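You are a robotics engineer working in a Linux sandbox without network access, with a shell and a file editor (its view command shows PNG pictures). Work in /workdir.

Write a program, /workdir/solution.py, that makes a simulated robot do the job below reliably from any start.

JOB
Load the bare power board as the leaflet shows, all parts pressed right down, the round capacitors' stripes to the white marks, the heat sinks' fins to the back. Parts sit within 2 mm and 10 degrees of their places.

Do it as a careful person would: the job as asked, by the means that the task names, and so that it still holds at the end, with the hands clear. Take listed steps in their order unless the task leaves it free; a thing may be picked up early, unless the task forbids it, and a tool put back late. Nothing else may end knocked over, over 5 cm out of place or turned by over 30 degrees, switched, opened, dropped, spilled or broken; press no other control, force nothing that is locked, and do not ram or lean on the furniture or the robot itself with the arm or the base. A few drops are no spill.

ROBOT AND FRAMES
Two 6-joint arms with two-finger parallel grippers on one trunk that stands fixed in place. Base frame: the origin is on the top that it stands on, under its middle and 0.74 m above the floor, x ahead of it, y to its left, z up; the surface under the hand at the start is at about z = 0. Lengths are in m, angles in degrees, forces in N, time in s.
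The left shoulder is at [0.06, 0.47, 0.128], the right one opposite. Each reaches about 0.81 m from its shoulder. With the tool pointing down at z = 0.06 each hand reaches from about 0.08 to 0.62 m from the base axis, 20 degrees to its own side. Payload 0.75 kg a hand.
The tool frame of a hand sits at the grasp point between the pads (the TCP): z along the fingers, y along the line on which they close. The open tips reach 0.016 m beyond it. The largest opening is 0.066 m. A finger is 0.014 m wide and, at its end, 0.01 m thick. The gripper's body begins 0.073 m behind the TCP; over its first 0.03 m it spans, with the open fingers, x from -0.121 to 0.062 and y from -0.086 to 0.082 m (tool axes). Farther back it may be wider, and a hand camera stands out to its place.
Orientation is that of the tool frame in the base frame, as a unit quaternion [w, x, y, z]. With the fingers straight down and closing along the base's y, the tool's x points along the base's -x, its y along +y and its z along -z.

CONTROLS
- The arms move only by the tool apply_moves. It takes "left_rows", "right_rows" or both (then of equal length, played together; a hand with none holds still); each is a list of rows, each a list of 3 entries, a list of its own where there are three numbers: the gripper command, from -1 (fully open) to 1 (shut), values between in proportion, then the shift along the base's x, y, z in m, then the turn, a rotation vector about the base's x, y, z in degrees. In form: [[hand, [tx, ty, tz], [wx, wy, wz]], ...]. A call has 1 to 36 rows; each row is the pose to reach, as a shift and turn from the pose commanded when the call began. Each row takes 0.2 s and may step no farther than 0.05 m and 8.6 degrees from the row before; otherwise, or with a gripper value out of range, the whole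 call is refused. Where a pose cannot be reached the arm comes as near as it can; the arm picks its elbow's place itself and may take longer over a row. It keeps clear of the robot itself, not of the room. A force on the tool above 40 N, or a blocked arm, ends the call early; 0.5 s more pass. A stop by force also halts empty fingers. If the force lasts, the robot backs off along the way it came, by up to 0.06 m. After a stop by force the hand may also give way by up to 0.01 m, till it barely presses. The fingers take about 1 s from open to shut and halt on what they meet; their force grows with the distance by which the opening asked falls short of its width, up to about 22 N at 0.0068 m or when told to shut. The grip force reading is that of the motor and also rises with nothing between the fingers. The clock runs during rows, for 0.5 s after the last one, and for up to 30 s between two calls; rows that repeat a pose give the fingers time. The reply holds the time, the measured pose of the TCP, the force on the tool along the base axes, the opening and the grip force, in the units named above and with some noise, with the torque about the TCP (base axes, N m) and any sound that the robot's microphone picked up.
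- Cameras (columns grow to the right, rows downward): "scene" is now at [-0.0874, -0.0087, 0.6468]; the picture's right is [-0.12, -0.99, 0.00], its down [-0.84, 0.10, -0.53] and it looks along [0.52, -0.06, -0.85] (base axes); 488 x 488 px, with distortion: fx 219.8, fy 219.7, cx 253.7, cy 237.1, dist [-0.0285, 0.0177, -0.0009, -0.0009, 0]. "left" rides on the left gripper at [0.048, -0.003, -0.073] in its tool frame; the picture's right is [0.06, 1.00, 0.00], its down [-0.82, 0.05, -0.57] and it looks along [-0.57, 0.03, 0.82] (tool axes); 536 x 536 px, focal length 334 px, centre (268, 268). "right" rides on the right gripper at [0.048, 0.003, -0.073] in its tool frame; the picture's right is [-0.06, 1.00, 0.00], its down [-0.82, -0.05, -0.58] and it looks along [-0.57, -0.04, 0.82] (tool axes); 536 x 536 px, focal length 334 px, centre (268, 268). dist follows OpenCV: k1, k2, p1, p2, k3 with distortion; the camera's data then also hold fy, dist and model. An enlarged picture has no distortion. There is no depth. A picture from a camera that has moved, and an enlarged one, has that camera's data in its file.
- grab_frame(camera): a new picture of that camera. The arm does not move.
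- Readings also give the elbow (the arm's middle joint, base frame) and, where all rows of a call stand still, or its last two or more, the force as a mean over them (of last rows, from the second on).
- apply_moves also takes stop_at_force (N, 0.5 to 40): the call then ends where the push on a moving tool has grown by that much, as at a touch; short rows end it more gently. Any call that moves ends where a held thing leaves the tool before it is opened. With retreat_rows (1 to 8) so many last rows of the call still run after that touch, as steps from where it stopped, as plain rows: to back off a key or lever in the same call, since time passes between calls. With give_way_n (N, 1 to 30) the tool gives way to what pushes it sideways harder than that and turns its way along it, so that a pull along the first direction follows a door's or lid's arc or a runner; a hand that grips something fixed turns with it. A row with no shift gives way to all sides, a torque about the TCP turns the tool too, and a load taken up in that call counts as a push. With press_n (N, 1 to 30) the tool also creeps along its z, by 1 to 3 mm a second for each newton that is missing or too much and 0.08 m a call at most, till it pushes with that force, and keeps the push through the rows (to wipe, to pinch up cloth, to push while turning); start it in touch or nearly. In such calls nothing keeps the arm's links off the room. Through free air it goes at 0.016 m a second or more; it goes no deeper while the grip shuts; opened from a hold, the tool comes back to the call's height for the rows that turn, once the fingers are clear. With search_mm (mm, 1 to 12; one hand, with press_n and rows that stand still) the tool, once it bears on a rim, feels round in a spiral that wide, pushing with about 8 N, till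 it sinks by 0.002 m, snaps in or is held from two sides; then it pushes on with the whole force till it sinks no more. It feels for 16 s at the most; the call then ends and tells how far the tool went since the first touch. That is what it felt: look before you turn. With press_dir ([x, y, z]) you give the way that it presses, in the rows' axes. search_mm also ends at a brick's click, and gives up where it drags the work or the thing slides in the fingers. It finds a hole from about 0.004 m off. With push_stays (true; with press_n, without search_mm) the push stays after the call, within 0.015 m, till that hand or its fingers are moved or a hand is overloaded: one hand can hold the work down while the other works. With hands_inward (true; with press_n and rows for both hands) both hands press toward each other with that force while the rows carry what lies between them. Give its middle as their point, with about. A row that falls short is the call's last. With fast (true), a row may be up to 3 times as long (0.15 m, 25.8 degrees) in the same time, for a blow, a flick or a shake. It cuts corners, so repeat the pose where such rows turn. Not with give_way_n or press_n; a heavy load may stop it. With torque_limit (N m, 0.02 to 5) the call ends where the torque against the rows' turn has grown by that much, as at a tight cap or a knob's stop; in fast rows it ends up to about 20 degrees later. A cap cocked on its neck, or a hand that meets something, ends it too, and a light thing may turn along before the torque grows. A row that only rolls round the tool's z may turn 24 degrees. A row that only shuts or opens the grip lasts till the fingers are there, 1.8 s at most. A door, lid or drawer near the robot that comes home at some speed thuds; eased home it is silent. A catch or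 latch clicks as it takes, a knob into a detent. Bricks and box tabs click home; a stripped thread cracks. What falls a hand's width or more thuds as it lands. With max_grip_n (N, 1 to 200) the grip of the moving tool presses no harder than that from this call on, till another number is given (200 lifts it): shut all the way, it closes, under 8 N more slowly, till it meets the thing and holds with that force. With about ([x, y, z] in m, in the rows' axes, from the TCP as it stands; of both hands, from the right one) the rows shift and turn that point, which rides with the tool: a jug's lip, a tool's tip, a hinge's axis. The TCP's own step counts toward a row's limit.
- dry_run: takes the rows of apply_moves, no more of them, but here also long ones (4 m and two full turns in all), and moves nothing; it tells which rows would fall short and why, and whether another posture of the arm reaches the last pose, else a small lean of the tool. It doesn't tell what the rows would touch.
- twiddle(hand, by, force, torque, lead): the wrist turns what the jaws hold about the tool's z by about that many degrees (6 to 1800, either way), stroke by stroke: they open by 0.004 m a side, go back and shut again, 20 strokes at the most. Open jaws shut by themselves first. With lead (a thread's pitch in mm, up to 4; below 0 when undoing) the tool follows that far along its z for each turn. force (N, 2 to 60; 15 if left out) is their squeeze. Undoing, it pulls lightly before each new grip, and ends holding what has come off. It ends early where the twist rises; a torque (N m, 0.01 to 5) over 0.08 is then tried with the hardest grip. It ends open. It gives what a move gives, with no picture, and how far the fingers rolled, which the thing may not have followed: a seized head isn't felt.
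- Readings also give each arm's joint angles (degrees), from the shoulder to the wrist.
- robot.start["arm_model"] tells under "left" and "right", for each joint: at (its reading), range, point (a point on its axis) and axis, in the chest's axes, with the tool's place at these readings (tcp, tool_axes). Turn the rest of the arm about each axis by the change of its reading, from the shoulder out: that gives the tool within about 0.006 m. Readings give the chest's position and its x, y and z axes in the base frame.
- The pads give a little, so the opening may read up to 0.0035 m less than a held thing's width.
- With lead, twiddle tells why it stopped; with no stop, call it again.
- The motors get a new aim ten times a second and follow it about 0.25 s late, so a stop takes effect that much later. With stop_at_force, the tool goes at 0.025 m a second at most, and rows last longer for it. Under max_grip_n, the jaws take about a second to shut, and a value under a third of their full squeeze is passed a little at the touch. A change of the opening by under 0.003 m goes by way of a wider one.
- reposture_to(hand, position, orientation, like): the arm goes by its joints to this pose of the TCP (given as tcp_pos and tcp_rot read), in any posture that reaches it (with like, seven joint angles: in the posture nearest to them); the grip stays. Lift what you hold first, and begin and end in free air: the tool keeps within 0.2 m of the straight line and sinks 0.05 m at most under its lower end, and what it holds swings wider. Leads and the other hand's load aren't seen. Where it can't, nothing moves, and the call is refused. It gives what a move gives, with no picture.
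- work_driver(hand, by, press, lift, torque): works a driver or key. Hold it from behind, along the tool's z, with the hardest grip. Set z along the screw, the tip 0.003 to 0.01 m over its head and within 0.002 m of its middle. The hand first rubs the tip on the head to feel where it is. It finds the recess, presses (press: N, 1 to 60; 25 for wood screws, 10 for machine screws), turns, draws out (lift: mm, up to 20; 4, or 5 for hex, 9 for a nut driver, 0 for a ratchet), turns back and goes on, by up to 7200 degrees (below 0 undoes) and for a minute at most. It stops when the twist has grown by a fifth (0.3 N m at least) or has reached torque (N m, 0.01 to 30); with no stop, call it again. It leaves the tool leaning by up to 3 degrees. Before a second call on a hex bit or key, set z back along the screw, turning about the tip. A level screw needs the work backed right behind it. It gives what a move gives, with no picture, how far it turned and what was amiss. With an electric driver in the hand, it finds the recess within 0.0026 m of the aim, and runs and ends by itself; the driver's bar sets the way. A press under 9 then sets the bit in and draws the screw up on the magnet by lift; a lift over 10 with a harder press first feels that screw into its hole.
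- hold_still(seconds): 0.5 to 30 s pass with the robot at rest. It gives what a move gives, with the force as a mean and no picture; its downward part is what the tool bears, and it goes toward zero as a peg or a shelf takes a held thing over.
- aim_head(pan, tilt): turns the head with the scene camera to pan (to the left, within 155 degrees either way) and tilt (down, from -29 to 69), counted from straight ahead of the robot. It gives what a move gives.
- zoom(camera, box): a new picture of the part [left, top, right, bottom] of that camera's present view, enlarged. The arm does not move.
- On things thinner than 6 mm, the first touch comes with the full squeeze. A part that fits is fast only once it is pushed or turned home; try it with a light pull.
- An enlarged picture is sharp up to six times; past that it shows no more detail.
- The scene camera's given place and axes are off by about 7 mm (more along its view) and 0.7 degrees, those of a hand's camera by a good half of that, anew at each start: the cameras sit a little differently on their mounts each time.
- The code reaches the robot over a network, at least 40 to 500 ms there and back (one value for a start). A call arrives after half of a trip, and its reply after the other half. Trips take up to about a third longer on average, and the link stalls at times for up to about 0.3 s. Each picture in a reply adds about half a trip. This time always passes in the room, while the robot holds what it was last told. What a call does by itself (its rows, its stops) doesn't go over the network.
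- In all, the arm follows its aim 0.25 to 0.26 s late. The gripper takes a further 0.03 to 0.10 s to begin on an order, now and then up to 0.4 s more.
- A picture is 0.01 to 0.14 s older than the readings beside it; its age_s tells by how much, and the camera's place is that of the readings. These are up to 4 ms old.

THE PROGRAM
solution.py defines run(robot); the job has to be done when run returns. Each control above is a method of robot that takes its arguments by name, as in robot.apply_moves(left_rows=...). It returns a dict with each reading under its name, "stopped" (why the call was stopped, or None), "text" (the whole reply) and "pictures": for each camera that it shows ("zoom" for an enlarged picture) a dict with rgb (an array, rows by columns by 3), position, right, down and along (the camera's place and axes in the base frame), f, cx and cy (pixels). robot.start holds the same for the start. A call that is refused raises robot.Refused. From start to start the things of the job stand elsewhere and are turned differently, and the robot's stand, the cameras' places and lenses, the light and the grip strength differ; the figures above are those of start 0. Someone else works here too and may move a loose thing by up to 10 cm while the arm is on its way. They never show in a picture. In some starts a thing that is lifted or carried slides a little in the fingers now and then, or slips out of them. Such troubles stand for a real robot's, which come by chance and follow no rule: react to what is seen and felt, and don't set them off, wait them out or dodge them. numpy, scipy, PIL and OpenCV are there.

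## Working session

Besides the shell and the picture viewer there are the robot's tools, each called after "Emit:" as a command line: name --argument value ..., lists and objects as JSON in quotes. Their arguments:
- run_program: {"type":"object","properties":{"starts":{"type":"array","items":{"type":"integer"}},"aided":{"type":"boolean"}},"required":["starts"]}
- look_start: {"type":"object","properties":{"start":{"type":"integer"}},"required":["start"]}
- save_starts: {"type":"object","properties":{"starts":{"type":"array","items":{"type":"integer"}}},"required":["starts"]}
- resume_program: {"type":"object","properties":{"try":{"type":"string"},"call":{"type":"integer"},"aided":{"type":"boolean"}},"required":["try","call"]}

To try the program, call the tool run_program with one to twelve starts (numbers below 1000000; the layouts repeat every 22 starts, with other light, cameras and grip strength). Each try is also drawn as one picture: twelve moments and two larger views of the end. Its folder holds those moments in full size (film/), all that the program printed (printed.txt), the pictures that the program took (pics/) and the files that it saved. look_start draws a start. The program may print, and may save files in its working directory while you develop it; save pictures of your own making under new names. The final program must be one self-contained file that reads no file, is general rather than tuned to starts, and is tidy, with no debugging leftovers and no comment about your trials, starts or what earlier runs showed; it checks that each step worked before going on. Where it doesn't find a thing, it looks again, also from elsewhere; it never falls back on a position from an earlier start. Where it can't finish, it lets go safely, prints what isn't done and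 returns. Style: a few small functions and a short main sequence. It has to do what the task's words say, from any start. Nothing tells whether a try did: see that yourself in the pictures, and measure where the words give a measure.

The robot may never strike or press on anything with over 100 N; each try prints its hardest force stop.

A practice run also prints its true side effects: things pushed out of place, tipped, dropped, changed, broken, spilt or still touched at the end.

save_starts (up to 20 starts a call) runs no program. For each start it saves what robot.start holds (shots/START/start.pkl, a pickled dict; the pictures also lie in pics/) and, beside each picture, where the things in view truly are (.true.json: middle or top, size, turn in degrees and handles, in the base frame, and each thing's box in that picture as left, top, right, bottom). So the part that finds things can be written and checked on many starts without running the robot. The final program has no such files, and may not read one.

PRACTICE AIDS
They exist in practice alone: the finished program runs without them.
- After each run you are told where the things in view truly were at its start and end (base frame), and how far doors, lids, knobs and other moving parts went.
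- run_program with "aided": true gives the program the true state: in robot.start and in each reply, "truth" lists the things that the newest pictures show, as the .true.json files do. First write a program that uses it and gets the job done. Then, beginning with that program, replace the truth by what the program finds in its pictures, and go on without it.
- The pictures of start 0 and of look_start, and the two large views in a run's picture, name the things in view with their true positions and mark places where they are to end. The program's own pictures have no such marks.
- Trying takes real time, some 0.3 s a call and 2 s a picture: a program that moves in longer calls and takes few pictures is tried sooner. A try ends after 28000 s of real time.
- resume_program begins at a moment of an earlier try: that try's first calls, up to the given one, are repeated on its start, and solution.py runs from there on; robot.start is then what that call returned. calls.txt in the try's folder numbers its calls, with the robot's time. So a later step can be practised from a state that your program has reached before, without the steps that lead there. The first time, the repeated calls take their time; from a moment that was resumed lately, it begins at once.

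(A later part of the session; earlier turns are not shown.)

```bash
cd /workdir; cat src/30_arm.py src/35_rig.py
```

```text
# ---------------------------------------------------------------- one arm

SHOULDERS = {"left": (60, 470, 128.35), "right": (60, -470, 128.35)}
UPPER_ARM, FOREARM, HAND = np.array([59.55, 0, 300]), 300.0, 200.0
LOWEST = np.array([-165, -95, 10, -165, 14, -165]) * DEG
HIGHEST = np.array([165, 66, 170, 165, 121, 165]) * DEG
GIVE = np.array([0.14, 0.13, 0.13, 1.0, 0.9, 1.0]) * DEG / 1000
SAG = np.array([1, 1, 1, 0.7, 0.3, 1])
FRICTION = np.array([0.17, 0.23, 0.2, 0.12, 0.2, 0.1]) * DEG
LOAD_FRICTION = np.array([0, 0.5, 0.5, 0.1, 0.1, 0.1])
TIP, PAD, WIDEST = 16 * Z, 10 * Z, 66.0
CAMERA_PLACES = {"left": (48, -3.2, -73), "right": (48, 3.2, -73)}

# A finger's cross-sections: distance from its tip, extent along x, extent outward from its pad.
FINGER_END = ((0, -7, 7, 0, 10), (36, -7, 7, 0, 10))
FINGER_ROOT = ((29, -9, 9, 0, 17), (36, -18, 15, 0, 24), (60, -22, 20, 0, 30), (89, -28, 28, 0, 38))
BEYOND_FINGER = ((-6, -7, 7, 0, 10), (0, -7, 7, 0, 10))
FINGER_AS_SEEN = ((0, -1.4, 9.4, 0, 1.7), (70, -26.3, 29.5, 7, 35.3), (89, -26.3, 29.5, 8.9, 35.3))


def chain(q):
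    """The poses of upper arm, forearm and tool, from the shoulder."""
    waist = spin(2, q[..., 0])
    upper = waist @ spin(1, q[..., 1])
    fore = waist @ spin(1, q[..., 1] + q[..., 2] - np.pi / 2)
    tool = fore @ spin(0, q[..., 3]) @ spin(1, q[..., 4]) @ spin(0, q[..., 5]) @ spin(1, np.pi / 2)
    elbow = upper @ UPPER_ARM
    return pose(upper), pose(fore, elbow), pose(tool, elbow + FOREARM * fore[..., 0] + HAND * tool[..., 2])


def angles_for(T):
    """Joint angles for tool poses given from the shoulder."""
    wrist, upper = T[..., :3, 3] - HAND * T[..., :3, 2], norm(UPPER_ARM)
    reach, crook = norm(wrist, axis=-1), np.arctan2(UPPER_ARM[0], UPPER_ARM[2])
    waist = np.arctan2(wrist[..., 1], wrist[..., 0])
    raised = np.arccos(np.clip((upper ** 2 + reach ** 2 - FOREARM ** 2) / (2 * upper * reach), -1, 1))
    shoulder = np.arccos(wrist[..., 2] / reach) - raised - crook
    elbow = np.arccos(np.clip((reach ** 2 - upper ** 2 - FOREARM ** 2) / (2 * upper * FOREARM), -1, 1)) + crook
    fore = spin(2, waist) @ spin(1, shoulder + elbow - np.pi / 2)
    N = np.swapaxes(fore, -1, -2) @ T[..., :3, :3] @ spin(1, -np.pi / 2)
    return np.stack([waist, shoulder, elbow, np.arctan2(N[..., 1, 0], -N[..., 2, 0]),
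                     np.arccos(np.clip(N[..., 0, 0], -1, 1)), np.arctan2(N[..., 0, 1], N[..., 0, 2])], -1)


def leeway(q):
    """How far joint angles are from their limits; the elbow keeps clear of the stretched arm."""
    return np.minimum(q - LOWEST - [0, 0, 22 * DEG, 0, 0, 0], HIGHEST - q).min(-1)


def give(q, push=np.zeros(3)):
    """How far the joints' aims must lead them to bear the arm's weight and a push of the tool (N)."""
    def energy(angles):
        _, fore, tool = chain(angles)
        weights = 8.3 * fore[..., 2, 3] + 4.2 * apply(fore, FOREARM * X)[..., 2] + 9.3 * apply(tool, (-15, 0, -118))[..., 2]
        return SAG * weights + apply(tool, TIP) @ push

    return GIVE * (energy(q[..., None, :] + 1e-5 * np.eye(6)) - energy(q[..., None, :])) / 1e-5


def finger_corners(sections, side, width):
    return np.array([(x, side * (width / 2 + y), TIP[2] - depth) for depth, back, front, inner, outer in sections
                     for x in (back, front) for y in (inner, outer)], float)


@lru_cache(maxsize=None)
def fingers(width, *pieces):
    """Both fingers at this opening, as the solids that touch things or else as the given pieces."""
    return [Solid(finger_corners(sections, side, width)) for side in (-1, 1)
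            for sections in pieces or (FINGER_END, FINGER_ROOT)]


PALM = [box((-22, 22), (-86, 86), (-103, -73)), box((-40, 40), (-40, 40), (-225, -100)),
        box((20, 72), (-18, 18), (-110, -64)), box((-122, -20), (-32, 32), (-158, -86))]
PALM_POINTS = np.concatenate([
    list(product(*[np.linspace(a, b, int((b - a) / 55) + 2) for a, b in zip(s.corners.min(0), s.corners.max(0))]))
    for s in PALM])
LIMBS = [box((-40, 75), (-45, 45), (0, 330)), box((-35, 300), (-35, 35), (-35, 35))]
LIMB_POINTS = [np.array(list(product((-40, 75), (-45, 45), np.linspace(130, 330, 5)))),
               np.array(list(product(np.linspace(-35, 300, 8), (-35, 35), (-35, 35))))]


@lru_cache(maxsize=None)
def hand_points(width):
    """Points on the outside of a hand with this opening, closest together at the finger tips."""
    end = [(x, width / 2 + y, TIP[2] - depth) for depth in (0, 4, 8, 13, 18, 24) for x in (-7, 0, 7) for y in (0, 5, 10)
           if depth == 0 or y == 10 or (x and not y)]
    finger = np.r_[end, finger_corners(FINGER_ROOT, 1, width)]
    return np.concatenate([finger * (1, -1, 1), finger, PALM_POINTS])


def camera_pose(picture):
    axes = Rotation.from_matrix(np.stack([picture[k] for k in ("right", "down", "along")], 1))
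    return pose(axes.as_matrix(), 1000 * picture["position"])


class Arm:
    """What is known of an arm: its readings, its commanded pose, its errors and what it holds."""

    def __init__(self, name, start):
        self.name, self.shoulder = name, shift(SHOULDERS[name])
        self.read(start)
        picture = start["pictures"][name]
        self.focal, self.pixels = picture["f"], len(picture["rgb"])
        self.given_mount = inv(self.nominal(self.q)) @ camera_pose(picture)
        self.tool_offset = shift(self.given_mount[:3, 3] - CAMERA_PLACES[name])
        self.set_errors(np.zeros(18))
        self.guess_aim()
        self.opening, self.load, self.gains = WIDEST, None, np.ones(3)

    def read(self, reply):
        self.readings = reply[f"{self.name}_joint angles"]
        angles = np.delete(self.readings, 2) * DEG
        T = self.nominal(angles * (-1, 1, 1, -1, 1, -1) if self.name == "left" else angles)
        T[:3, 3] = 1000 * np.array(reply[f"{self.name}_tcp_pos"])
        self.q = self.nominal_angles(T)
        self.width = 1000 * reply[f"{self.name}_gripper_width"]
        self.force = np.array(reply[f"{self.name}_contact_force"])

    def set_errors(self, errors):
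        """Six joint offsets, then small moves of the camera's mount and of the arm's foot."""
        self.errors, self.offsets = errors, errors[:6]
        self.mount = inv(self.tool_offset) @ self.given_mount @ nudge(errors[6:12])
        self.foot = self.shoulder @ nudge(errors[12:])

    def nominal(self, q):
        return self.shoulder @ chain(q)[2]

    def nominal_angles(self, T):
        return angles_for(inv(self.shoulder) @ T)

    def links(self, q=None):
        """Where upper arm, forearm and tool truly are at these joint readings."""
        upper, fore, tool = (self.foot @ T for T in chain((self.q if q is None else q) + self.offsets))
        return upper, fore, tool @ self.tool_offset

    def tool(self, q=None):
        return self.links(q)[2]

    def solve(self, T):
        return angles_for(inv(self.foot) @ T @ inv(self.tool_offset)) - self.offsets

    def miss(self, T):
        """How far the finger tips are from where this pose has them."""
        return apply(self.tool(), TIP) - apply(T, TIP)

    @property
    def carried(self):
        """The load as it lies in the room."""
        return Part(self.load.name, self.tool() @ self.load.pose)

    @property
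    def gap(self):
        return round(self.width if self.load else self.opening)

    def points(self, q):
        """Points on the outside of the arm and its load."""
        upper, fore, tool = self.links(q)
        load = [apply(tool @ self.load.pose, self.load.shape.hull.corners)] if self.load else []
        return np.concatenate([apply(upper, LIMB_POINTS[0]), apply(fore, LIMB_POINTS[1]),
                               apply(tool, hand_points(self.gap)), *load], -2)

    def solids(self, q=None, seen=False):
        """The arm with its load, or else the bare arm as it is seen."""
        upper, fore, tool = self.links(q)
        hand = fingers(self.gap, FINGER_AS_SEEN) if seen else fingers(self.gap)
        load = [self.load.solid] if self.load and not seen else []
        return [LIMBS[0].at(upper), LIMBS[1].at(fore), *[solid.at(tool) for solid in hand + PALM + load]]

    def room(self, q, solids, enough):
        """How far the arm and its load keep from the solids, and the hand from its own upper arm."""
        upper, _, tool = self.links(q)
        own = clearance(apply(inv(upper) @ tool, PALM_POINTS), LIMBS[:1], enough) + 12
        return np.minimum(clearance(self.points(q), solids, enough).min(-1), own.min(-1))

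    def aims_along(self, path):
        """Joint aims that lead the joints along a path, against weight and friction."""
        senses, sense, lead = [], np.zeros(6), give(path)
        for step in np.diff(path, axis=0, prepend=[self.q]):
            sense = np.where(abs(step) > 0.03 * DEG, np.sign(step), sense)
            senses.append(sense)
        return path + lead + senses * (FRICTION + LOAD_FRICTION * abs(lead))

    def guess_aim(self):
        """For when the robot has set the commanded pose itself."""
        self.aim, self.aim_known = self.nominal(self.q + give(self.q, -self.force)), False
# ---------------------------------------------------------------- moving and looking

def octagon(middle, radius, height):
    corners = spin(2, (np.arange(8) + 0.5) * np.pi / 4)[:, :, 0] * radius / np.cos(np.pi / 8)
    return Solid(np.r_[corners, corners + height * Z] + (*middle[:2], 0))


FIXTURES = [box((-2000, 2000), (-2000, 2000), (-500, 0)), octagon((0, 0), 60, 70),
            box((-120, 30), (-30, 30), (0, 900)),
            *[octagon(foot, *size) for foot in SHOULDERS.values() for size in ((102, 20), (60, 165))]]
KEEP_OUT = [Solid(lathe([(118, 0), (118, 80), (85, 100)], "", at=(*foot[:2], 0), sides=16).corners)
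            for foot in SHOULDERS.values()]
DOWNWARD, NEVER = spin(1, np.pi), 1e6


def spaced(arm, waypoints):
    """Joint angles along waypoints in equal steps of about one row each."""
    corners = np.array([arm.q, *waypoints])
    fine = np.concatenate([np.linspace(a, b, 25) for a, b in zip(corners, corners[1:])])
    T = arm.nominal(fine)
    steps = np.maximum(norm(np.diff(T[:, :3, 3], axis=0), axis=1) / 40, norm(rotvec(T[1:] @ inv(T[:-1])), axis=1) / (7 * DEG))
    return fine, np.r_[0, np.cumsum(np.maximum(steps, abs(np.diff(fine, axis=0)).max(1) / (12 * DEG)))]


def eased(count):
    """Shares of a way at each row, starting and ending gently."""
    speeds = np.minimum(1, np.minimum(np.arange(1, count + 1), np.arange(count, 0, -1)) / 2.5)
    return np.cumsum(speeds) / speeds.sum()


class Rig:
    """The robot's two arms, their cameras, its clock and a count of the parts that it has heard latch."""

    def __init__(self, robot):
        self.robot, self.time, self.latched = robot, robot.start["time"], 0
        self.arms = [Arm(name, robot.start) for name in SHOULDERS]

    def other(self, arm):
        return self.arms[arm is self.arms[0]]

    def listen(self, reply):
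        heard = " ".join(line for line in reply.get("text", "").splitlines() if line.startswith("heard"))
        self.latched += heard.count("snap") - heard.count("pop")
        note("heard", heard, self.latched)

    def read(self, reply):
        self.time = reply["time"]
        self.listen(reply)
        for arm in self.arms:
            arm.read(reply)

    def relax(self, arm):
        """Commands the pose that the arm has: that ends any push and makes the commanded pose known."""
        T = arm.nominal(arm.q + give(arm.q))
        with suppress(self.robot.Refused):
            self.read(self.robot.reposture_to(
                hand=arm.name, position=(T[:3, 3] / 1000).tolist(), like=list(arm.readings),
                orientation=np.roll(Rotation.from_matrix(T[:3, :3]).as_quat(), 1).tolist()))
            arm.aim, arm.aim_known = T, True

    def send(self, poses, **options):
        """One call that plays commanded poses; tells why it was stopped, if it was."""
        rows = {f"{arm.name}_rows": [[1 - 2 * arm.opening / WIDEST, ((T[:3, 3] - arm.aim[:3, 3]) / 1000).tolist(),
                                      (rotvec(T @ inv(arm.aim)) / DEG).tolist()] for T in Ts]
                for arm, Ts in poses.items()}
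        try:
            reply = self.robot.apply_moves(**rows, **options)
        except self.robot.Refused as refusal:
            raise Trouble(f"a move was refused ({refusal})") from None
        self.read(reply)
        note("reply", reply)
        for arm, Ts in poses.items():
            arm.aim = Ts[-1]
        for arm in self.arms if reply["stopped"] else poses if options or "out of reach" in reply["text"] else []:
            arm.guess_aim()
            self.relax(arm)
        for arm in self.arms:
            if arm.load and arm.width < 0.5:
                part, arm.load = arm.carried, None
                raise Lost(part, "has slipped out of the fingers")
        return reply["stopped"]

    def play(self, poses):
        """Plays commanded poses, with more rows put in where a step is too long."""
        tracks = np.stack([[arm.aim, *Ts] for arm, Ts in poses.items()], 1)
        rows = []
        for a, b in zip(tracks, tracks[1:]):
            spins, shifts = rotvec(b @ inv(a)), (b - a)[:, :3, 3]
            count = int(max(norm(spins, axis=1).max() / (8.5 * DEG), norm(shifts, axis=1).max() / 49)) + 1
            rows += [pose(Rotation.from_rotvec(spins * t).as_matrix() @ a[:, :3, :3], a[:, :3, 3] + shifts * t)
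                     for t in np.arange(1, count + 1) / count]
        for chunk in np.array_split(np.array(rows), (len(rows) + 35) // 36):
            stopped = self.send(dict(zip(poses, np.swapaxes(chunk, 0, 1))))
            if stopped:
                raise Trouble(f"a move was stopped ({stopped})")

    def follow(self, routes):
        """Leads arms through their joint waypoints together."""
        for arm in routes:
            if not arm.aim_known:
                self.relax(arm)
        ways = {arm: spaced(arm, waypoints) for arm, waypoints in routes.items()}
        shares, poses = eased(int(max(length[-1] for _, length in ways.values()) + 2.5)), {}
        for arm, (fine, length) in ways.items():
            path = np.stack([np.interp(shares * length[-1], length, column) for column in fine.T], 1)
            poses[arm] = arm.nominal(arm.aims_along(path))
        self.play(poses)
        for arm, waypoints in routes.items():
            miss = arm.miss(arm.tool(waypoints[-1]))
            if norm(miss) > 7:
                note("missed", arm.name, miss, arm.q / DEG, waypoints[-1] / DEG)
                self.relax(arm)
            if norm(miss) > 25:
                raise Trouble(f"the {arm.name} arm did not arrive")

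    def step(self, arm, T):
        """A short straight move of the tool; joints that are nearly there are left alone."""
        here = arm.tool()
        spin_by, shift_by = rotvec(T @ inv(here)), (T - here)[:3, 3]
        count = int(max(norm(shift_by) / 12, norm(spin_by) / (4 * DEG))) + 1
        path = arm.solve(np.array([shift(shift_by * t) @ turn(spin_by * t, here[:3, 3]) @ here for t in eased(count)]))
        if leeway(path).min() < min(leeway(arm.q), 0) - 8 * DEG:
            raise DeadEnd(f"a step is out of the {arm.name} arm's reach")
        path = np.where(abs(path - arm.q).max(0) > 0.05 * DEG, path, arm.q)
        self.play({arm: arm.nominal(arm.aims_along(path))})

    def settle(self, arm, T, within, tries):
        """Steps until the finger tips are within a distance (one, or one for each axis) of their place."""
        for _ in range(tries):
            if norm(arm.miss(T) / within) < 1:
                break
            self.step(arm, T)

    def push(self, arm, force):
        """Pushes with the tool from where it stands, with about this force."""
        lead = give(arm.q, force)
        senses = np.tanh((lead - give(arm.q)) / (0.1 * DEG))
        self.play({arm: [arm.nominal(arm.q + lead + senses * (FRICTION + LOAD_FRICTION * abs(lead)))] * 2})

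    def feel_round(self, arm):
        """Lets the tool feel in a spiral for where its load sinks in."""
        self.send({arm: [arm.aim] * 2}, press_n=12, press_dir=[0, 0, -1], search_mm=4)

    def grip(self, arm, opening, push=np.zeros(3)):
        """Sets the opening, with the arm aimed where it is so that it does not creep on."""
        arm.opening = float(np.clip(opening, 0, WIDEST))
        self.play({arm: [arm.nominal(arm.q + give(arm.q, push))]})

    def look(self, arm, at=None, span=70.0):
        """A picture of the arm's camera; about a point, it is enlarged to show a span of mm."""
        if at is None:
            reply = self.robot.grab_frame(camera=arm.name)
        else:
            size, local = arm.pixels, apply(inv(arm.tool() @ arm.mount), at)
            half = np.clip(arm.focal * span / local[2], size / 6, size - 2) / 2
            centre = np.clip(arm.focal * local[:2] / local[2] + size / 2, half, size - half)
            reply = self.robot.zoom(camera=arm.name, box=np.r_[centre - half, centre + half].tolist())
        self.listen(reply)
        picture = reply["pictures"][arm.name if at is None else "zoom"]
        arm.q = arm.nominal_angles(camera_pose(picture) @ inv(arm.given_mount))
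        screens = [s.at(arm.tool()) for s in fingers(round(arm.width), FINGER_AS_SEEN)]
        screens += self.other(arm).solids(seen=True)
        view = View(picture["rgb"], picture["f"], (picture["cx"] - 0.5, picture["cy"] - 0.5), arm.tool() @ arm.mount, screens)
        return view.tinted(arm.gains)


def free_along(arm, waypoints, solids, margin):
    """Whether the way keeps its margin, or as much of it as its two ends have."""
    fine, length = spaced(arm, waypoints)
    at = np.linspace(0, length[-1], int(length[-1] * 2.5) + 3)
    path = np.stack([np.interp(at, length, column) for column in fine.T], 1)
    room = arm.room(path, solids, margin + 1)
    needed = np.minimum(margin, np.minimum(room[0] + 4 * at, room[-1] + 4 * at[::-1]) - 1)
    return (room >= needed).all()


def route(arm, goal, solids):
    """Joint waypoints to a goal, by way of raised or drawn-in poses if the direct way is not free."""
    def detours(q):
        T = arm.tool(q)
        back, inward = -T[:3, 2], unit((arm.tool(resting(arm)) - T)[:3, 3])
        moves = [60 * Z, 50 * back, 130 * Z, 60 * back + 80 * Z, 200 * Z, 130 * inward, 130 * X + 40 * Z]
        options = [arm.solve(shift(move) @ T) for move in moves]
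        options += [q + np.array([0, -a, b, 0, 0, 0]) * DEG for a, b in ((12, 0), (25, 5), (40, 30))]
        return [[]] + [[v] for v in options if leeway(v) > -5 * DEG and abs(v - q).max() < 60 * DEG]

    middle = [[], [np.r_[(arm.q[0] + goal[0]) / 2, -25 * DEG, 90 * DEG, (arm.q[3:] + goal[3:]) / 2]]]
    ways = [a + m + b + [goal] for m in middle for a in detours(arm.q) for b in detours(goal)]
    ways.sort(key=lambda way: norm(np.diff([arm.q, *way], axis=0) * (3, 3, 2, 1, 1, 1), axis=1).sum())
    return next((way for margin in (18, 6) for way in ways if free_along(arm, way, solids, margin)), None)


def effort(arm, q):
    """About how many seconds the way to these joint angles takes."""
    return norm((q - arm.q) * (2.2, 2.2, 1.5, 1.3, 1.3, 1.3), axis=-1)


def strain(q):
    """The cost of a posture near the joints' limits or with the forearm rolled far."""
    room = leeway(q)
    return np.where(room > 0, 2 * np.exp(-abs(room) / (5 * DEG)) + 0.3 * q[..., 3] ** 2 + 0.05 * q[..., 5] ** 2, NEVER)


def viewpoints(arm, target, distances, sights, solids, margin=15):
    """Free joint angles from which the camera sees a target above its fingers, and their lines of sight."""
    cameras = np.array([pose(facing(sight), target - distance * sight) for distance in distances for sight in sights])
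    rolls = pose(spin(2, np.arange(12) * np.pi / 6) @ spin(0, -8 * DEG))
    cameras = (cameras[:, None] @ rolls).reshape(-1, 4, 4)
    q = arm.solve(cameras @ inv(arm.mount))
    good = np.flatnonzero(leeway(q) > 0)
    good = good[arm.room(q[good], solids, margin + 1) > margin]
    return q[good], unit(target - cameras[good, :3, 3])


def downward_sights(steepest, count=200):
    return np.array([-Z] + [s for s in directions(count) if -s[2] > np.cos(steepest * DEG)])


def travel(rig, goals, solids):
    """Brings arms to joint angles by free ways: together if they stay apart, else one after the other."""
    def occupied(arm):
        return clearance(arm.points(goals[arm]), rig.other(arm).solids()).min() < 5

    ways = {arm: route(arm, q, solids + rig.other(arm).solids()) for arm, q in goals.items()}
    if None not in ways.values() and (len(ways) == 1 or stay_apart(ways)):
        return rig.follow(ways)
    for arm in sorted(goals, key=lambda arm: ways[arm] is None or occupied(arm)):
        way = route(arm, goals[arm], solids + rig.other(arm).solids())
        if way is None or occupied(arm):
            raise DeadEnd(f"no free way for the {arm.name} arm")
        rig.follow({arm: way})


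def stay_apart(ways):
    paths = []
    for arm, waypoints in ways.items():
        fine, length = spaced(arm, waypoints)
        paths.append(fine[np.searchsorted(length, np.linspace(0, length[-1], 20)).clip(0, len(fine) - 1)])
    first, second = ways
    return all(clearance(first.points(a), second.solids(b)).min() > 15 for a, b in zip(*paths))


def resting(arm):
    side = np.sign(arm.shoulder[1, 3])
    return arm.solve(pose(spin(2, -side * 20 * DEG) @ DOWNWARD, (290, side * 420, 210)))


def park(rig, arm, solids):
    if effort(arm, resting(arm)) > 0.3:
        travel(rig, {arm: resting(arm)}, solids)


def bring(rig, arm, q, solids):
    """Brings an arm to joint angles; the other one withdraws if it is near the way there."""
    other, goals = rig.other(arm), {arm: q}
    if clearance(arm.points(np.linspace(arm.q, q, 6)), other.solids(), 60).min() < 50:
        goals = {other: resting(other), arm: q}
    travel(rig, goals, solids)


def visit(rig, arm, target, distances, sights, solids):
    """Brings a camera to the handiest of the given viewpoints."""
    options, _ = viewpoints(arm, target, distances, sights, solids)
    if not len(options):
        raise DeadEnd("no viewpoint is in reach")
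    arm.opening = WIDEST
    bring(rig, arm, options[(effort(arm, options) + strain(options)).argmin()], solids)
```

```bash
cd /workdir; sed -n 190,210p src/10_shapes.py; sed -n 1,105p src/20_vision.py; cat src/25_board.py; cat dev/harness.py; cat dev/lib.py; cat dev/exp14.py
```

```text
    "standby transformer": transformer((21.6, 20, (0, 3.2)), (24, 8.8, 20), 5.2, (16, 17.6, (4, 16.6)), "red")
    + pins(7.5, 7),
    "main transformer": transformer((36, 34, (0, 3.5)), (40, 15, 30), 9.2, (27, 30, (4, 25.5)), "yellow")
    + pins(12.5, 13),
    "heat sink": heat_sink() + pins(19, radius=0.9),
    "reservoir capacitor": can(12.5, 35, "brown") + pins(5),
}.items()}
CANS = ("output capacitor", "reservoir capacitor")


def round_axis(shape):
    """The axis about which a part's body is round, if there is one."""
    return {SHAPES["fuse"]: 0, **{SHAPES[name]: 2 for name in CANS}}.get(shape)
# ---------------------------------------------------------------- fitting shapes to pictures

HUES = {"yellow": (50, 10, 0.45), "orange": (20, 9, 0.55), "copper": (20, 10, 0.4), "red": (2, 9, 0.47),
        "brown": (12, 14, 0.27), "blue": (224, 16, 0.3), "teal": (177, 14, 0.42), "green": (135, 20, 0.36),
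        "foam": (352, 24, 0.15), "board": (32, 9, 0.5)}
UNEVEN = ("ceramic", "copper", "hollow", "metal", "pin")


def soft(x):
    return 0.5 + 0.5 * np.tanh(x)


def sample(image, pixels):
    """Values of an image at an array of (column, row) positions."""
    flat = pixels.astype(np.float32).reshape(len(pixels), -1, 2)
    return cv2.remap(image, flat, None, cv2.INTER_LINEAR).reshape(pixels.shape[:-1] + image.shape[2:])


def likeness(hsv, colour):
    """How well pixels agree with a named colour, from 0 to 1."""
    hue, saturation, value = np.moveaxis(hsv, -1, 0)
    if colour in HUES:
        middle, spread, least = HUES[colour]
        off = (hue - middle + 180) % 360 - 180
        return np.exp(-0.5 * (off / spread) ** 4) * soft((saturation - least) / 0.08)
    grey = soft((0.33 - saturation * np.minimum(1, value / 0.2)) / 0.06)
    if colour == "black":
        return grey * soft((0.42 - value) / 0.1)
    if colour in ("white", "stripe"):
        return grey * soft((value - 0.27) / 0.07)
    return grey if colour in ("ceramic", "metal") else np.ones_like(hue)


def colour_gain(hsv, colour):
    """Evidence per mm2: a bright colour speaks for a shape, a grey can only speak against it."""
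    return 0.1 * (likeness(hsv, colour) - (0.45 if colour in HUES else 1))


class View:
    """A picture with its camera's pose and the convex things known to block its sight."""

    def __init__(self, rgb, focal, centre, camera, screens=()):
        self.rgb, self.focal, self.centre = rgb, focal, np.array(centre)
        self.camera, self.screens = camera, list(screens)

    @property
    def eye(self):
        return self.camera[:3, 3]

    def moved(self, T):
        return View(self.rgb, self.focal, self.centre, T @ self.camera, [s.at(T) for s in self.screens])

    def tinted(self, gains):
        return View((self.rgb * gains).clip(0, 255).astype(np.uint8), self.focal, self.centre, self.camera, self.screens)

    def project(self, points):
        local = (points - self.eye) @ self.camera[:3, :3]
        return self.centre + self.focal * local[..., :2] / np.maximum(local[..., 2:], 1e-3)

    def rays(self, pixels):
        flat = (np.asarray(pixels, float) - self.centre) / self.focal
        return unit(np.insert(flat, 2, 1, axis=-1) @ self.camera[:3, :3].T)

    def on_level(self, pixels, height):
        rays = self.rays(pixels)
        return self.eye + rays * (height - self.eye[2]) / np.minimum(rays[..., 2:], -1e-3)

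    def shows(self, points, margin=3):
        pixels = self.project(points)
        inside = ((pixels > margin) & (pixels < len(self.rgb) - 1 - margin)).all(-1)
        return inside & ~blocked(points, self.eye, self.screens) if self.screens else inside

    def flattened(self, image, frame, step, half):
        """An image of this view laid on the frame's x-y plane: a square of 2 half + 1 pixels about its origin."""
        lens = np.array([[self.focal, 0, self.centre[0]], [0, self.focal, self.centre[1]], [0, 0, 1]])
        grid = np.array([[step, 0, -step * half], [0, step, -step * half], [0, 0, 0], [0, 0, 1]])
        return cv2.warpPerspective(image, lens @ (inv(self.camera) @ frame @ grid)[:3], (2 * half + 1,) * 2,
                                   flags=cv2.INTER_LINEAR | cv2.WARP_INVERSE_MAP, borderMode=cv2.BORDER_REPLICATE)

    @property
    @lru_cache(maxsize=4)
    def hsv(self):
        return cv2.cvtColor(cv2.GaussianBlur(self.rgb.astype(np.float32) / 255, (0, 0), 1), cv2.COLOR_RGB2HSV)

    @property
    @lru_cache(maxsize=4)
    def slopes(self):
        """Column and row derivatives of log colour, scaled so that a step reads as its height."""
        log = cv2.GaussianBlur(np.log(self.rgb.astype(np.float32) + 25), (0, 0), 1.1)
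        return [cv2.Sobel(log, -1, *order, scale=0.25) for order in ((1, 0), (0, 1))]

    @property
    @lru_cache(maxsize=4)
    def paleness(self):
        return cv2.GaussianBlur(np.log(self.rgb[..., 2].astype(np.float32) + 25), (0, 0), 0.7)

    def contrast(self, pixels, normals):
        """Strength of the edges that run across the normals."""
        dx, dy = (sample(s, pixels) for s in self.slopes)
        nx, ny = normals[..., :1].astype(np.float32), normals[..., 1:].astype(np.float32)
        across, along = dx * nx + dy * ny, dx * ny - dy * nx
        return np.sqrt(np.maximum(np.einsum("...c,...c", across, across) - 3 * np.einsum("...c,...c", along, along), 0))


def support(contrast):
# ---------------------------------------------------------------- the board

BOARD_TOP = 37.0
Slot = namedtuple("Slot", "name x y z", defaults=[0.0])
SLOTS = [Slot("fuse", -57, -69, 6.1), Slot("fuse cover", -57, -69),
         Slot("output header", 98, -69), Slot("mains header", -106, -69),
         Slot("bridge rectifier", -100, 64), Slot("relay", 2, -30),
         Slot("mains capacitor", -48, -30), Slot("mains capacitor", -2, -69),
         Slot("ring choke", 52, -30), Slot("line choke", -98, -30),
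         Slot("output capacitor", 60, 17), Slot("output capacitor", 100, 17), Slot("output capacitor", 100, -30),
         Slot("standby transformer", 45, -69), Slot("main transformer", 6, 17),
         Slot("heat sink", -37, 64), Slot("heat sink", 38, 64),
         Slot("reservoir capacitor", -100, 17), Slot("reservoir capacitor", -52, 17)]
LATCHING = ("fuse", "fuse cover", "heat sink", "reservoir capacitor")
RAILS = [box(x, (-95, 95), (-38, 5)) for x in ((-140, -122), (118, 136))]
HOLDER = [box((-146, 143), (-99, 99), (-38, -26)), box((-124, 120), (-90, 90), (-38, 0)), *RAILS]
CLIPS = [box(x, (-73.5, -64.5), (0, 8.4)) for x in ((-73.5, -66.5), (-47.5, -40.5))]


class Print:
    """The white outlines on the board, in the board's frame: x to its right, y to its back."""
    middle = np.zeros(3)

    def __init__(self):
        rows = []
        for slot in SLOTS[2:]:
            shape = SHAPES[slot.name]
            centre, (a, b) = np.r_[shape.middle[:2] + slot[1:3], 0], shape.half[:2] + 0.7
            if slot.name in CANS:
                angles = np.arange(85 * DEG, 275 * DEG, 2 / a)
                rows += [np.r_[centre + a * R[:, 0], R[:, 1]] for R in spin(2, angles)]
            else:
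                for along, across, length, offset in ((X, Y, a, b), (Y, X, b, a)):
                    rows += [np.r_[centre + t * along + side * offset * across, along]
                             for side in (-1, 1) for t in np.linspace(2 - length, length - 2, int(length))]
        self.points, self.tangents = np.hsplit(np.array(rows), 2)

    def edges_from(self, eye):
        return self.points, self.tangents, np.full(len(self.points), 2.0)

    @staticmethod
    def signal(view, lines, normals):
        """How much paler each pixel is than both its sides."""
        side = normals[:, None] * max(2.0, view.focal / (view.eye[2] - BOARD_TOP) * 0.9)
        flanks = np.maximum(sample(view.paleness, lines + side), sample(view.paleness, lines - side))
        return np.maximum(sample(view.paleness, lines) - flanks, 0)


PRINT = Print()


def fit_print(T, view, reaches, stiffness):
    T = refine(PRINT, T, [view], reaches, stiffness)
    _, weights, merit = edge_merit(PRINT, T, view, 0.8)
    return Fit(weights @ (merit - 0.3), weights @ merit / (weights.sum() + 1), T)


def search_print(view, centre, span, headings):
    """The board's pose, sought within a span about a centre and at the given headings."""
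    frame = shift((*centre[:2], BOARD_TOP))
    flat = cv2.morphologyEx(view.flattened(view.paleness, frame, 0.5, 2 * span + 300), cv2.MORPH_TOPHAT, np.ones((7, 7)))
    hsv = view.flattened(view.hsv, frame, 2, span // 2 + 75)
    lines = cv2.resize(support(flat / 3), hsv.shape[:2], interpolation=cv2.INTER_AREA)
    lines *= cv2.blur(likeness(hsv, "board"), (7, 7)) + 0.1
    lines = cv2.GaussianBlur(lines, (0, 0), 1) - cv2.GaussianBlur(lines, (0, 0), 4)
    peaks = []
    for heading, scale in product(headings, (0.93, 1, 1.07)):
        template = np.zeros((150, 150), np.float32)
        column, row, _ = (PRINT.points @ spin(2, heading).T * scale / 2 + 75).round().astype(int).clip(0, 149).T
        np.add.at(template, (row, column), 1)
        _, score, _, place = cv2.minMaxLoc(cv2.matchTemplate(lines, template, cv2.TM_CCORR))
        middle = np.r_[centre[:2] + 2 * np.array(place) - span, BOARD_TOP]
        peaks.append((score, pose(spin(2, heading), view.eye + (middle - view.eye) / scale)))
    fits = [fit_print(T, view, (8, 8, 6, 5, 4, 3, 2, 1.5, 1, 1), trust(36, 20))
            for _, T in sorted(peaks, key=lambda peak: -peak[0])[:4]]
    return max(fits, key=score_of)
# ---- dev harness
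import resource, pickle, time as _time, os, traceback, re, sys
np.set_printoptions(precision=2, suppress=True, linewidth=170)
class Proxy:
    def __init__(s, robot): s._r=robot; s.n=0; s.t=robot.start.get("time",0); s.last=None; s.Refused=robot.Refused; s.start=robot.start
    def __getattr__(s, name):
        f=getattr(s._r,name)
        def g(**k):
            if os.path.exists('/workdir/STOP') or os.path.exists('STOP'): raise SystemExit('stopped by hand')
            r=f(**k); s.n+=1; s.t=r.get("time",s.t); s.last=r; return r
        return g
def arm_state(a):
    d=dict(a.__dict__); d['load']=None if a.load is None else (a.load.name,a.load.pose); return d
def restore_rig(robot, states):
    rig=Rig.__new__(Rig); rig.robot=robot; rig.latched=0; rig.time=0; rig.arms=[]
    for d in states:
        a=Arm.__new__(Arm); a.gains=np.ones(3); a.__dict__.update(d); rig.arms.append(a)
        if a.load: a.load=Part(*a.load)
        if 'tool_offset' not in d: a.tool_offset=shift(a.given_mount[:3,3]-CAMERA_PLACES[a.name]); a.set_errors(a.errors); a.load=a.load and Part(a.load.name,inv(a.tool_offset)@a.load.pose)
    return rig
def pk(v): return (v.rgb, v.focal, v.centre, v.camera, [(s.corners, s.planes) for s in v.screens])
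ROBOT=[None]; COUNT=[0]
def overlay(view,items,text=''):
    im=view.rgb[...,::-1].copy()
    for shape,T in items:
        p,t,w=shown_edges(shape,T,view)
        for q,ww in zip(view.project(apply(T,p)),w):
            cv2.circle(im,(int(q[0]*16),int(q[1]*16)),16,(0,255,0) if ww>0.45 else (255,0,255),-1,cv2.LINE_AA,4)
    cv2.putText(im,text,(5,22),0,0.7,(0,0,255),2)
    return im
def fmt(x):
    if isinstance(x,np.ndarray) and x.shape==(4,4): return fmt(x[:3,3])+fmt(rotvec(x)/DEG)
    if isinstance(x,np.ndarray): return '('+' '.join('%.1f'%v for v in x.ravel())+')'
    return '%.2f'%x if isinstance(x,(float,np.floating)) else str(x)
PICS=globals().get('PICS',()); RIG=[None]
def tell_truth(name,middle,seat=None):
    T=[t for t in (ROBOT[0].last or {}).get('truth',[]) if t['name'].replace('ceramic ','').startswith(name) and ('cover' in t['name'])==('cover' in name) and 'centre' in t] if ROBOT[0] else []
    if T:
        t=min(T,key=lambda t:norm(np.array(t['centre'])*1e3-middle)); c=np.array(t['centre'])*1e3
        print('     truth',fmt(c),'minus belief',fmt(c-middle),'' if seat is None else 'in seat '+fmt(apply(inv(seat),c)),'yaw',t.get('yaw'),'tilt',t.get('tilt'),flush=True)
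def note(kind,*a):
    r=ROBOT[0]; head='%d %.0f %s'%(r.n,r.t,kind) if r else kind
    if kind=='heard':
        if a[0]: print(head,*a,flush=True)
    elif kind=='other way' and norm(rotvec(a[1].pose@inv(a[0].pose)))<.3: pass
    elif kind=='reply':
        r_=a[0]; t=[l for l in r_['text'].split('\n') if l and 'stops so far' not in l and not re.match(r'(left|right)[_ ](tcp|cont|wrist|grip|joint|elbow|mean)|chest|head pan|time:|heard',l)]
        if t or r_['stopped']: print(head,r_['stopped'],t,flush=True)
    elif len(a)==3 and isinstance(a[0],Arm):
        arm,slot,b=a; T=inv(b.seat(slot))@arm.carried.pose; T=min((T@w for w in twins(arm.load.shape)),key=lambda T:norm(rotvec(T)))
        print(head,fmt(T),'off %.1f %.1f'%off_seat(b,slot,arm.carried.pose),'F',fmt(arm.force),'w %.1f'%arm.width,flush=True)
        if slot.name in PICS and r:
            v=Rig.look(RIG[0],arm,arm.carried.middle,70); COUNT[0]+=1; cv2.imwrite('dbg/%04d_%s.jpg'%(COUNT[0],kind),overlay(v,[(arm.load.shape,arm.carried.pose)],'%d %s'%(r.n,kind)))
        if r and (slot.name in PICS or kind=='seen'): tell_truth(slot.name,arm.carried.middle,b.seat(slot))
    elif kind=='checkpoint':
        rig,b=a; RIG[0]=rig; d=dict(board=b.board,mat=b.mat,lshift=b.leaflet.corners[:,1].mean()-b.mat[1,3],filled=[SLOTS.index(s) for s in b.filled],loose=[(p.name,p.pose,p.score) for p in b.loose],mistakes=[],astray=b.astray,latched=rig.latched)
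        os.makedirs('ck',exist_ok=True); pickle.dump((d,[arm_state(x) for x in rig.arms]),open('ck/%d.pkl'%r.n,'wb')); print(head,'==== filled',len(b.filled),'loose',len(b.loose),'cpu %.0f rss %d wall %s'%(_time.process_time(),resource.getrusage(0).ru_maxrss/1024,_time.strftime('%H:%M')),flush=True)
    elif len(a)==3 and isinstance(a[1],Fit):
        part,fit,views=a; d=fit.pose@inv(part.pose)
        print(head,part.name,'%.0f %.2f'%fit[:2],'at',fmt(apply(fit.pose,part.shape.middle)),'moved',fmt(apply(d,part.middle)-part.middle),fmt(rotvec(d)/DEG),flush=True)
        if kind in('examine','seated','again'): tell_truth(part.name,apply(fit.pose,part.shape.middle))
        os.makedirs('dbg',exist_ok=True)
        for k,v in enumerate(views):
            COUNT[0]+=1; name='dbg/%04d_%s'%(COUNT[0],kind)
            cv2.imwrite(name+'.jpg',overlay(v,[(part.shape,fit.pose)],'%d %s %.0f %.2f'%(r.n if r else 0,kind,*fit[:2])))
            pickle.dump((getattr(part,'name',''),part.pose,fit.pose,(cv2.imencode('.jpg',v.rgb,[1,97])[1],)+pk(v)[1:]),open(name+'.pkl','wb'))
    else: print(head,*map(fmt,a),flush=True)
def start_from(robot,path):
    robot=ROBOT[0]=Proxy(robot); board,st=pickle.load(open(path,'rb')); rig=restore_rig(robot,st)
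    for a in rig.arms: a.checks=np.full(6,4.)
    return rig,Bench(board)
def bench_from(d):
    b=Bench(d['board']); b.furnish(d['mat'][:2,3],d['lshift']); b.filled=[SLOTS[i] for i in d['filled']]; b.loose=[Part(*p) for p in d['loose']]; b.astray=d.get('astray',{}); return b
def resume_from(robot,run,n):
    robot=ROBOT[0]=Proxy(robot); robot.n=n; d,st=pickle.load(open(glob.glob(f'/workdir/runs/{run}*/ck/{n}.pkl')[0],'rb'))
    rig,b=restore_rig(robot,st),bench_from(d); rig.latched=d.get('latched',sum(s.name in LATCHING for s in b.filled)); RIG[0]=rig
    return rig,b
import glob
START=int(os.getcwd().split('start')[-1]) if 'start' in os.getcwd() else None
if 'run' in globals():
    _run=run
    def run(robot):
        sys.stdout=open('log.txt','w',buffering=1); ROBOT[0]=Proxy(robot)
        try: _run(ROBOT[0])
        except Exception: traceback.print_exc(file=sys.stdout); raise
import glob,os
os.environ.setdefault('OPENBLAS_NUM_THREADS','1')
for _f in sorted(glob.glob('/workdir/src/*.py')):
    exec(compile(open(_f).read(),_f,'exec'),globals())
import pickle,time,sys,json
np.set_printoptions(precision=2,suppress=True,linewidth=170)
from mont import mont
def draw(view,items,text=''):
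    im=view.rgb[...,::-1].copy()
    for shape,T in items:
        p,t,w=shown_edges(shape,T,view)
        for q,ww in zip(view.project(apply(T,p)),w):
            cv2.circle(im,(int(q[0]*16),int(q[1]*16)),16,(0,255,0) if ww>0.45 else (255,0,255),-1,cv2.LINE_AA,4)
    cv2.putText(im,text,(5,22),0,0.7,(0,0,255),2)
    return im
def rawview(p):
    return View(p['rgb'],p['f'],(p['cx']-.5,p['cy']-.5),pose(cv2.Rodrigues(cv2.Rodrigues(np.stack([p['right'],p['down'],p['along']],1))[0])[0],p['position']*1e3))
def unpack(t): return View(t[0],t[1],t[2],t[3],[Solid(*s) for s in t[4]])
def truth(s):
    T=[]
    for f in glob.glob(f'/workdir/shots/{s%22}/pics/*.true.json'):
        d=json.load(open(f)); d=d if isinstance(d,list) else d.get('things',d)
        for t in d:
            if not any(u['name']==t['name'] and u['centre']==t['centre'] for u in T): T.append(t)
    return [dict(t,name=t['name'].replace('ceramic ',''),c=np.array(t['centre'])*1e3) for t in T]
def load_dbg(f):
    name,T0,T1,t=pickle.load(open(f,'rb'))
    v=unpack((cv2.imdecode(t[0],1),)+tuple(t[1:])); return name,T0,T1,v
def frames_of(run,rig,lo=2,hi=26):
    fs=[f for f in sorted(glob.glob(f'/workdir/runs/{run}/pics/*.json')) if 'zoom' not in f and 'scene' not in f][lo:hi]
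    V=[]
    for f in fs:
        j=json.load(open(f)); arm=rig.arms['right' in f]
        given=camera_pose({k:np.array(v) for k,v in j.items()})
        q=arm.nominal_angles(given@inv(arm.given_mount))
        V.append(View(cv2.imread(f[:-4]+'png')[...,::-1].copy(),j['f'],(267.5,267.5),arm.tool(q)@arm.mount,[s.at(arm.tool(q)) for s in fingers(66)]))
    return V
def state_of(run,ck=None):
    ck=ck or min(int(os.path.basename(f)[:-4]) for f in glob.glob(f'/workdir/runs/{run}/ck/*.pkl'))
    d,st=pickle.load(open(f'/workdir/runs/{run}/ck/{ck}.pkl','rb'))
    class R: start={}; Refused=None
    return restore_rig(R,st),bench_from(d)
_r=globals().pop('run',None); exec(open('/workdir/dev/harness.py').read()); run=_r
def wire(im,view,solid,col=(0,255,0)):
    from scipy.spatial import ConvexHull
    h=ConvexHull(solid.corners)
    for f,nb in enumerate(h.neighbors):
        for c,o in enumerate(nb):
            if o>f and h.equations[f,:3]@h.equations[o,:3]<.999:
                a,b=view.project(solid.corners[np.delete(h.simplices[f],c)]); cv2.line(im,tuple((a*16).astype(int)),tuple((b*16).astype(int)),col,1,cv2.LINE_AA,4)
def run(robot):
    if START==3: return
    rig=RIG[0]=Rig(robot)
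    if START==25:
        return travel(rig,{a:resting(a) for a in rig.arms},FIXTURES+KEEP_OUT+[LOW_THINGS])
    bench=Bench(calibrate(rig)); measure_furniture(rig,bench)
    jobs={2:[('fuse',(506,99,10))],8:[('fuse',(84,-85,3)),('ring choke',(358,-403,26))],1:[('fuse',(483,37,11))],
          12:[('line choke',(382,439,25)),('reservoir capacitor',(210,582,30))]}[START%22]
    for name,at in jobs:
        bench.loose.append(Part(name,shift(at)@shift(-SHAPES[name].middle)))
    if START%22==12: bench.loose.append(Part('fuse',shift((47,191,3))))
    for name,at in jobs:
        slot=next(s for s in SLOTS if s.name==name)
        t=robot.t; ok=load_slot(rig,bench,slot); print('RESULT',name,ok,'%.0f %.0f'%(robot.t,robot.t-t))
    withdraw(rig,bench)
TRIES,PATIENCE=3,120
class Search(Search):
    def parts(self,near): return []
```

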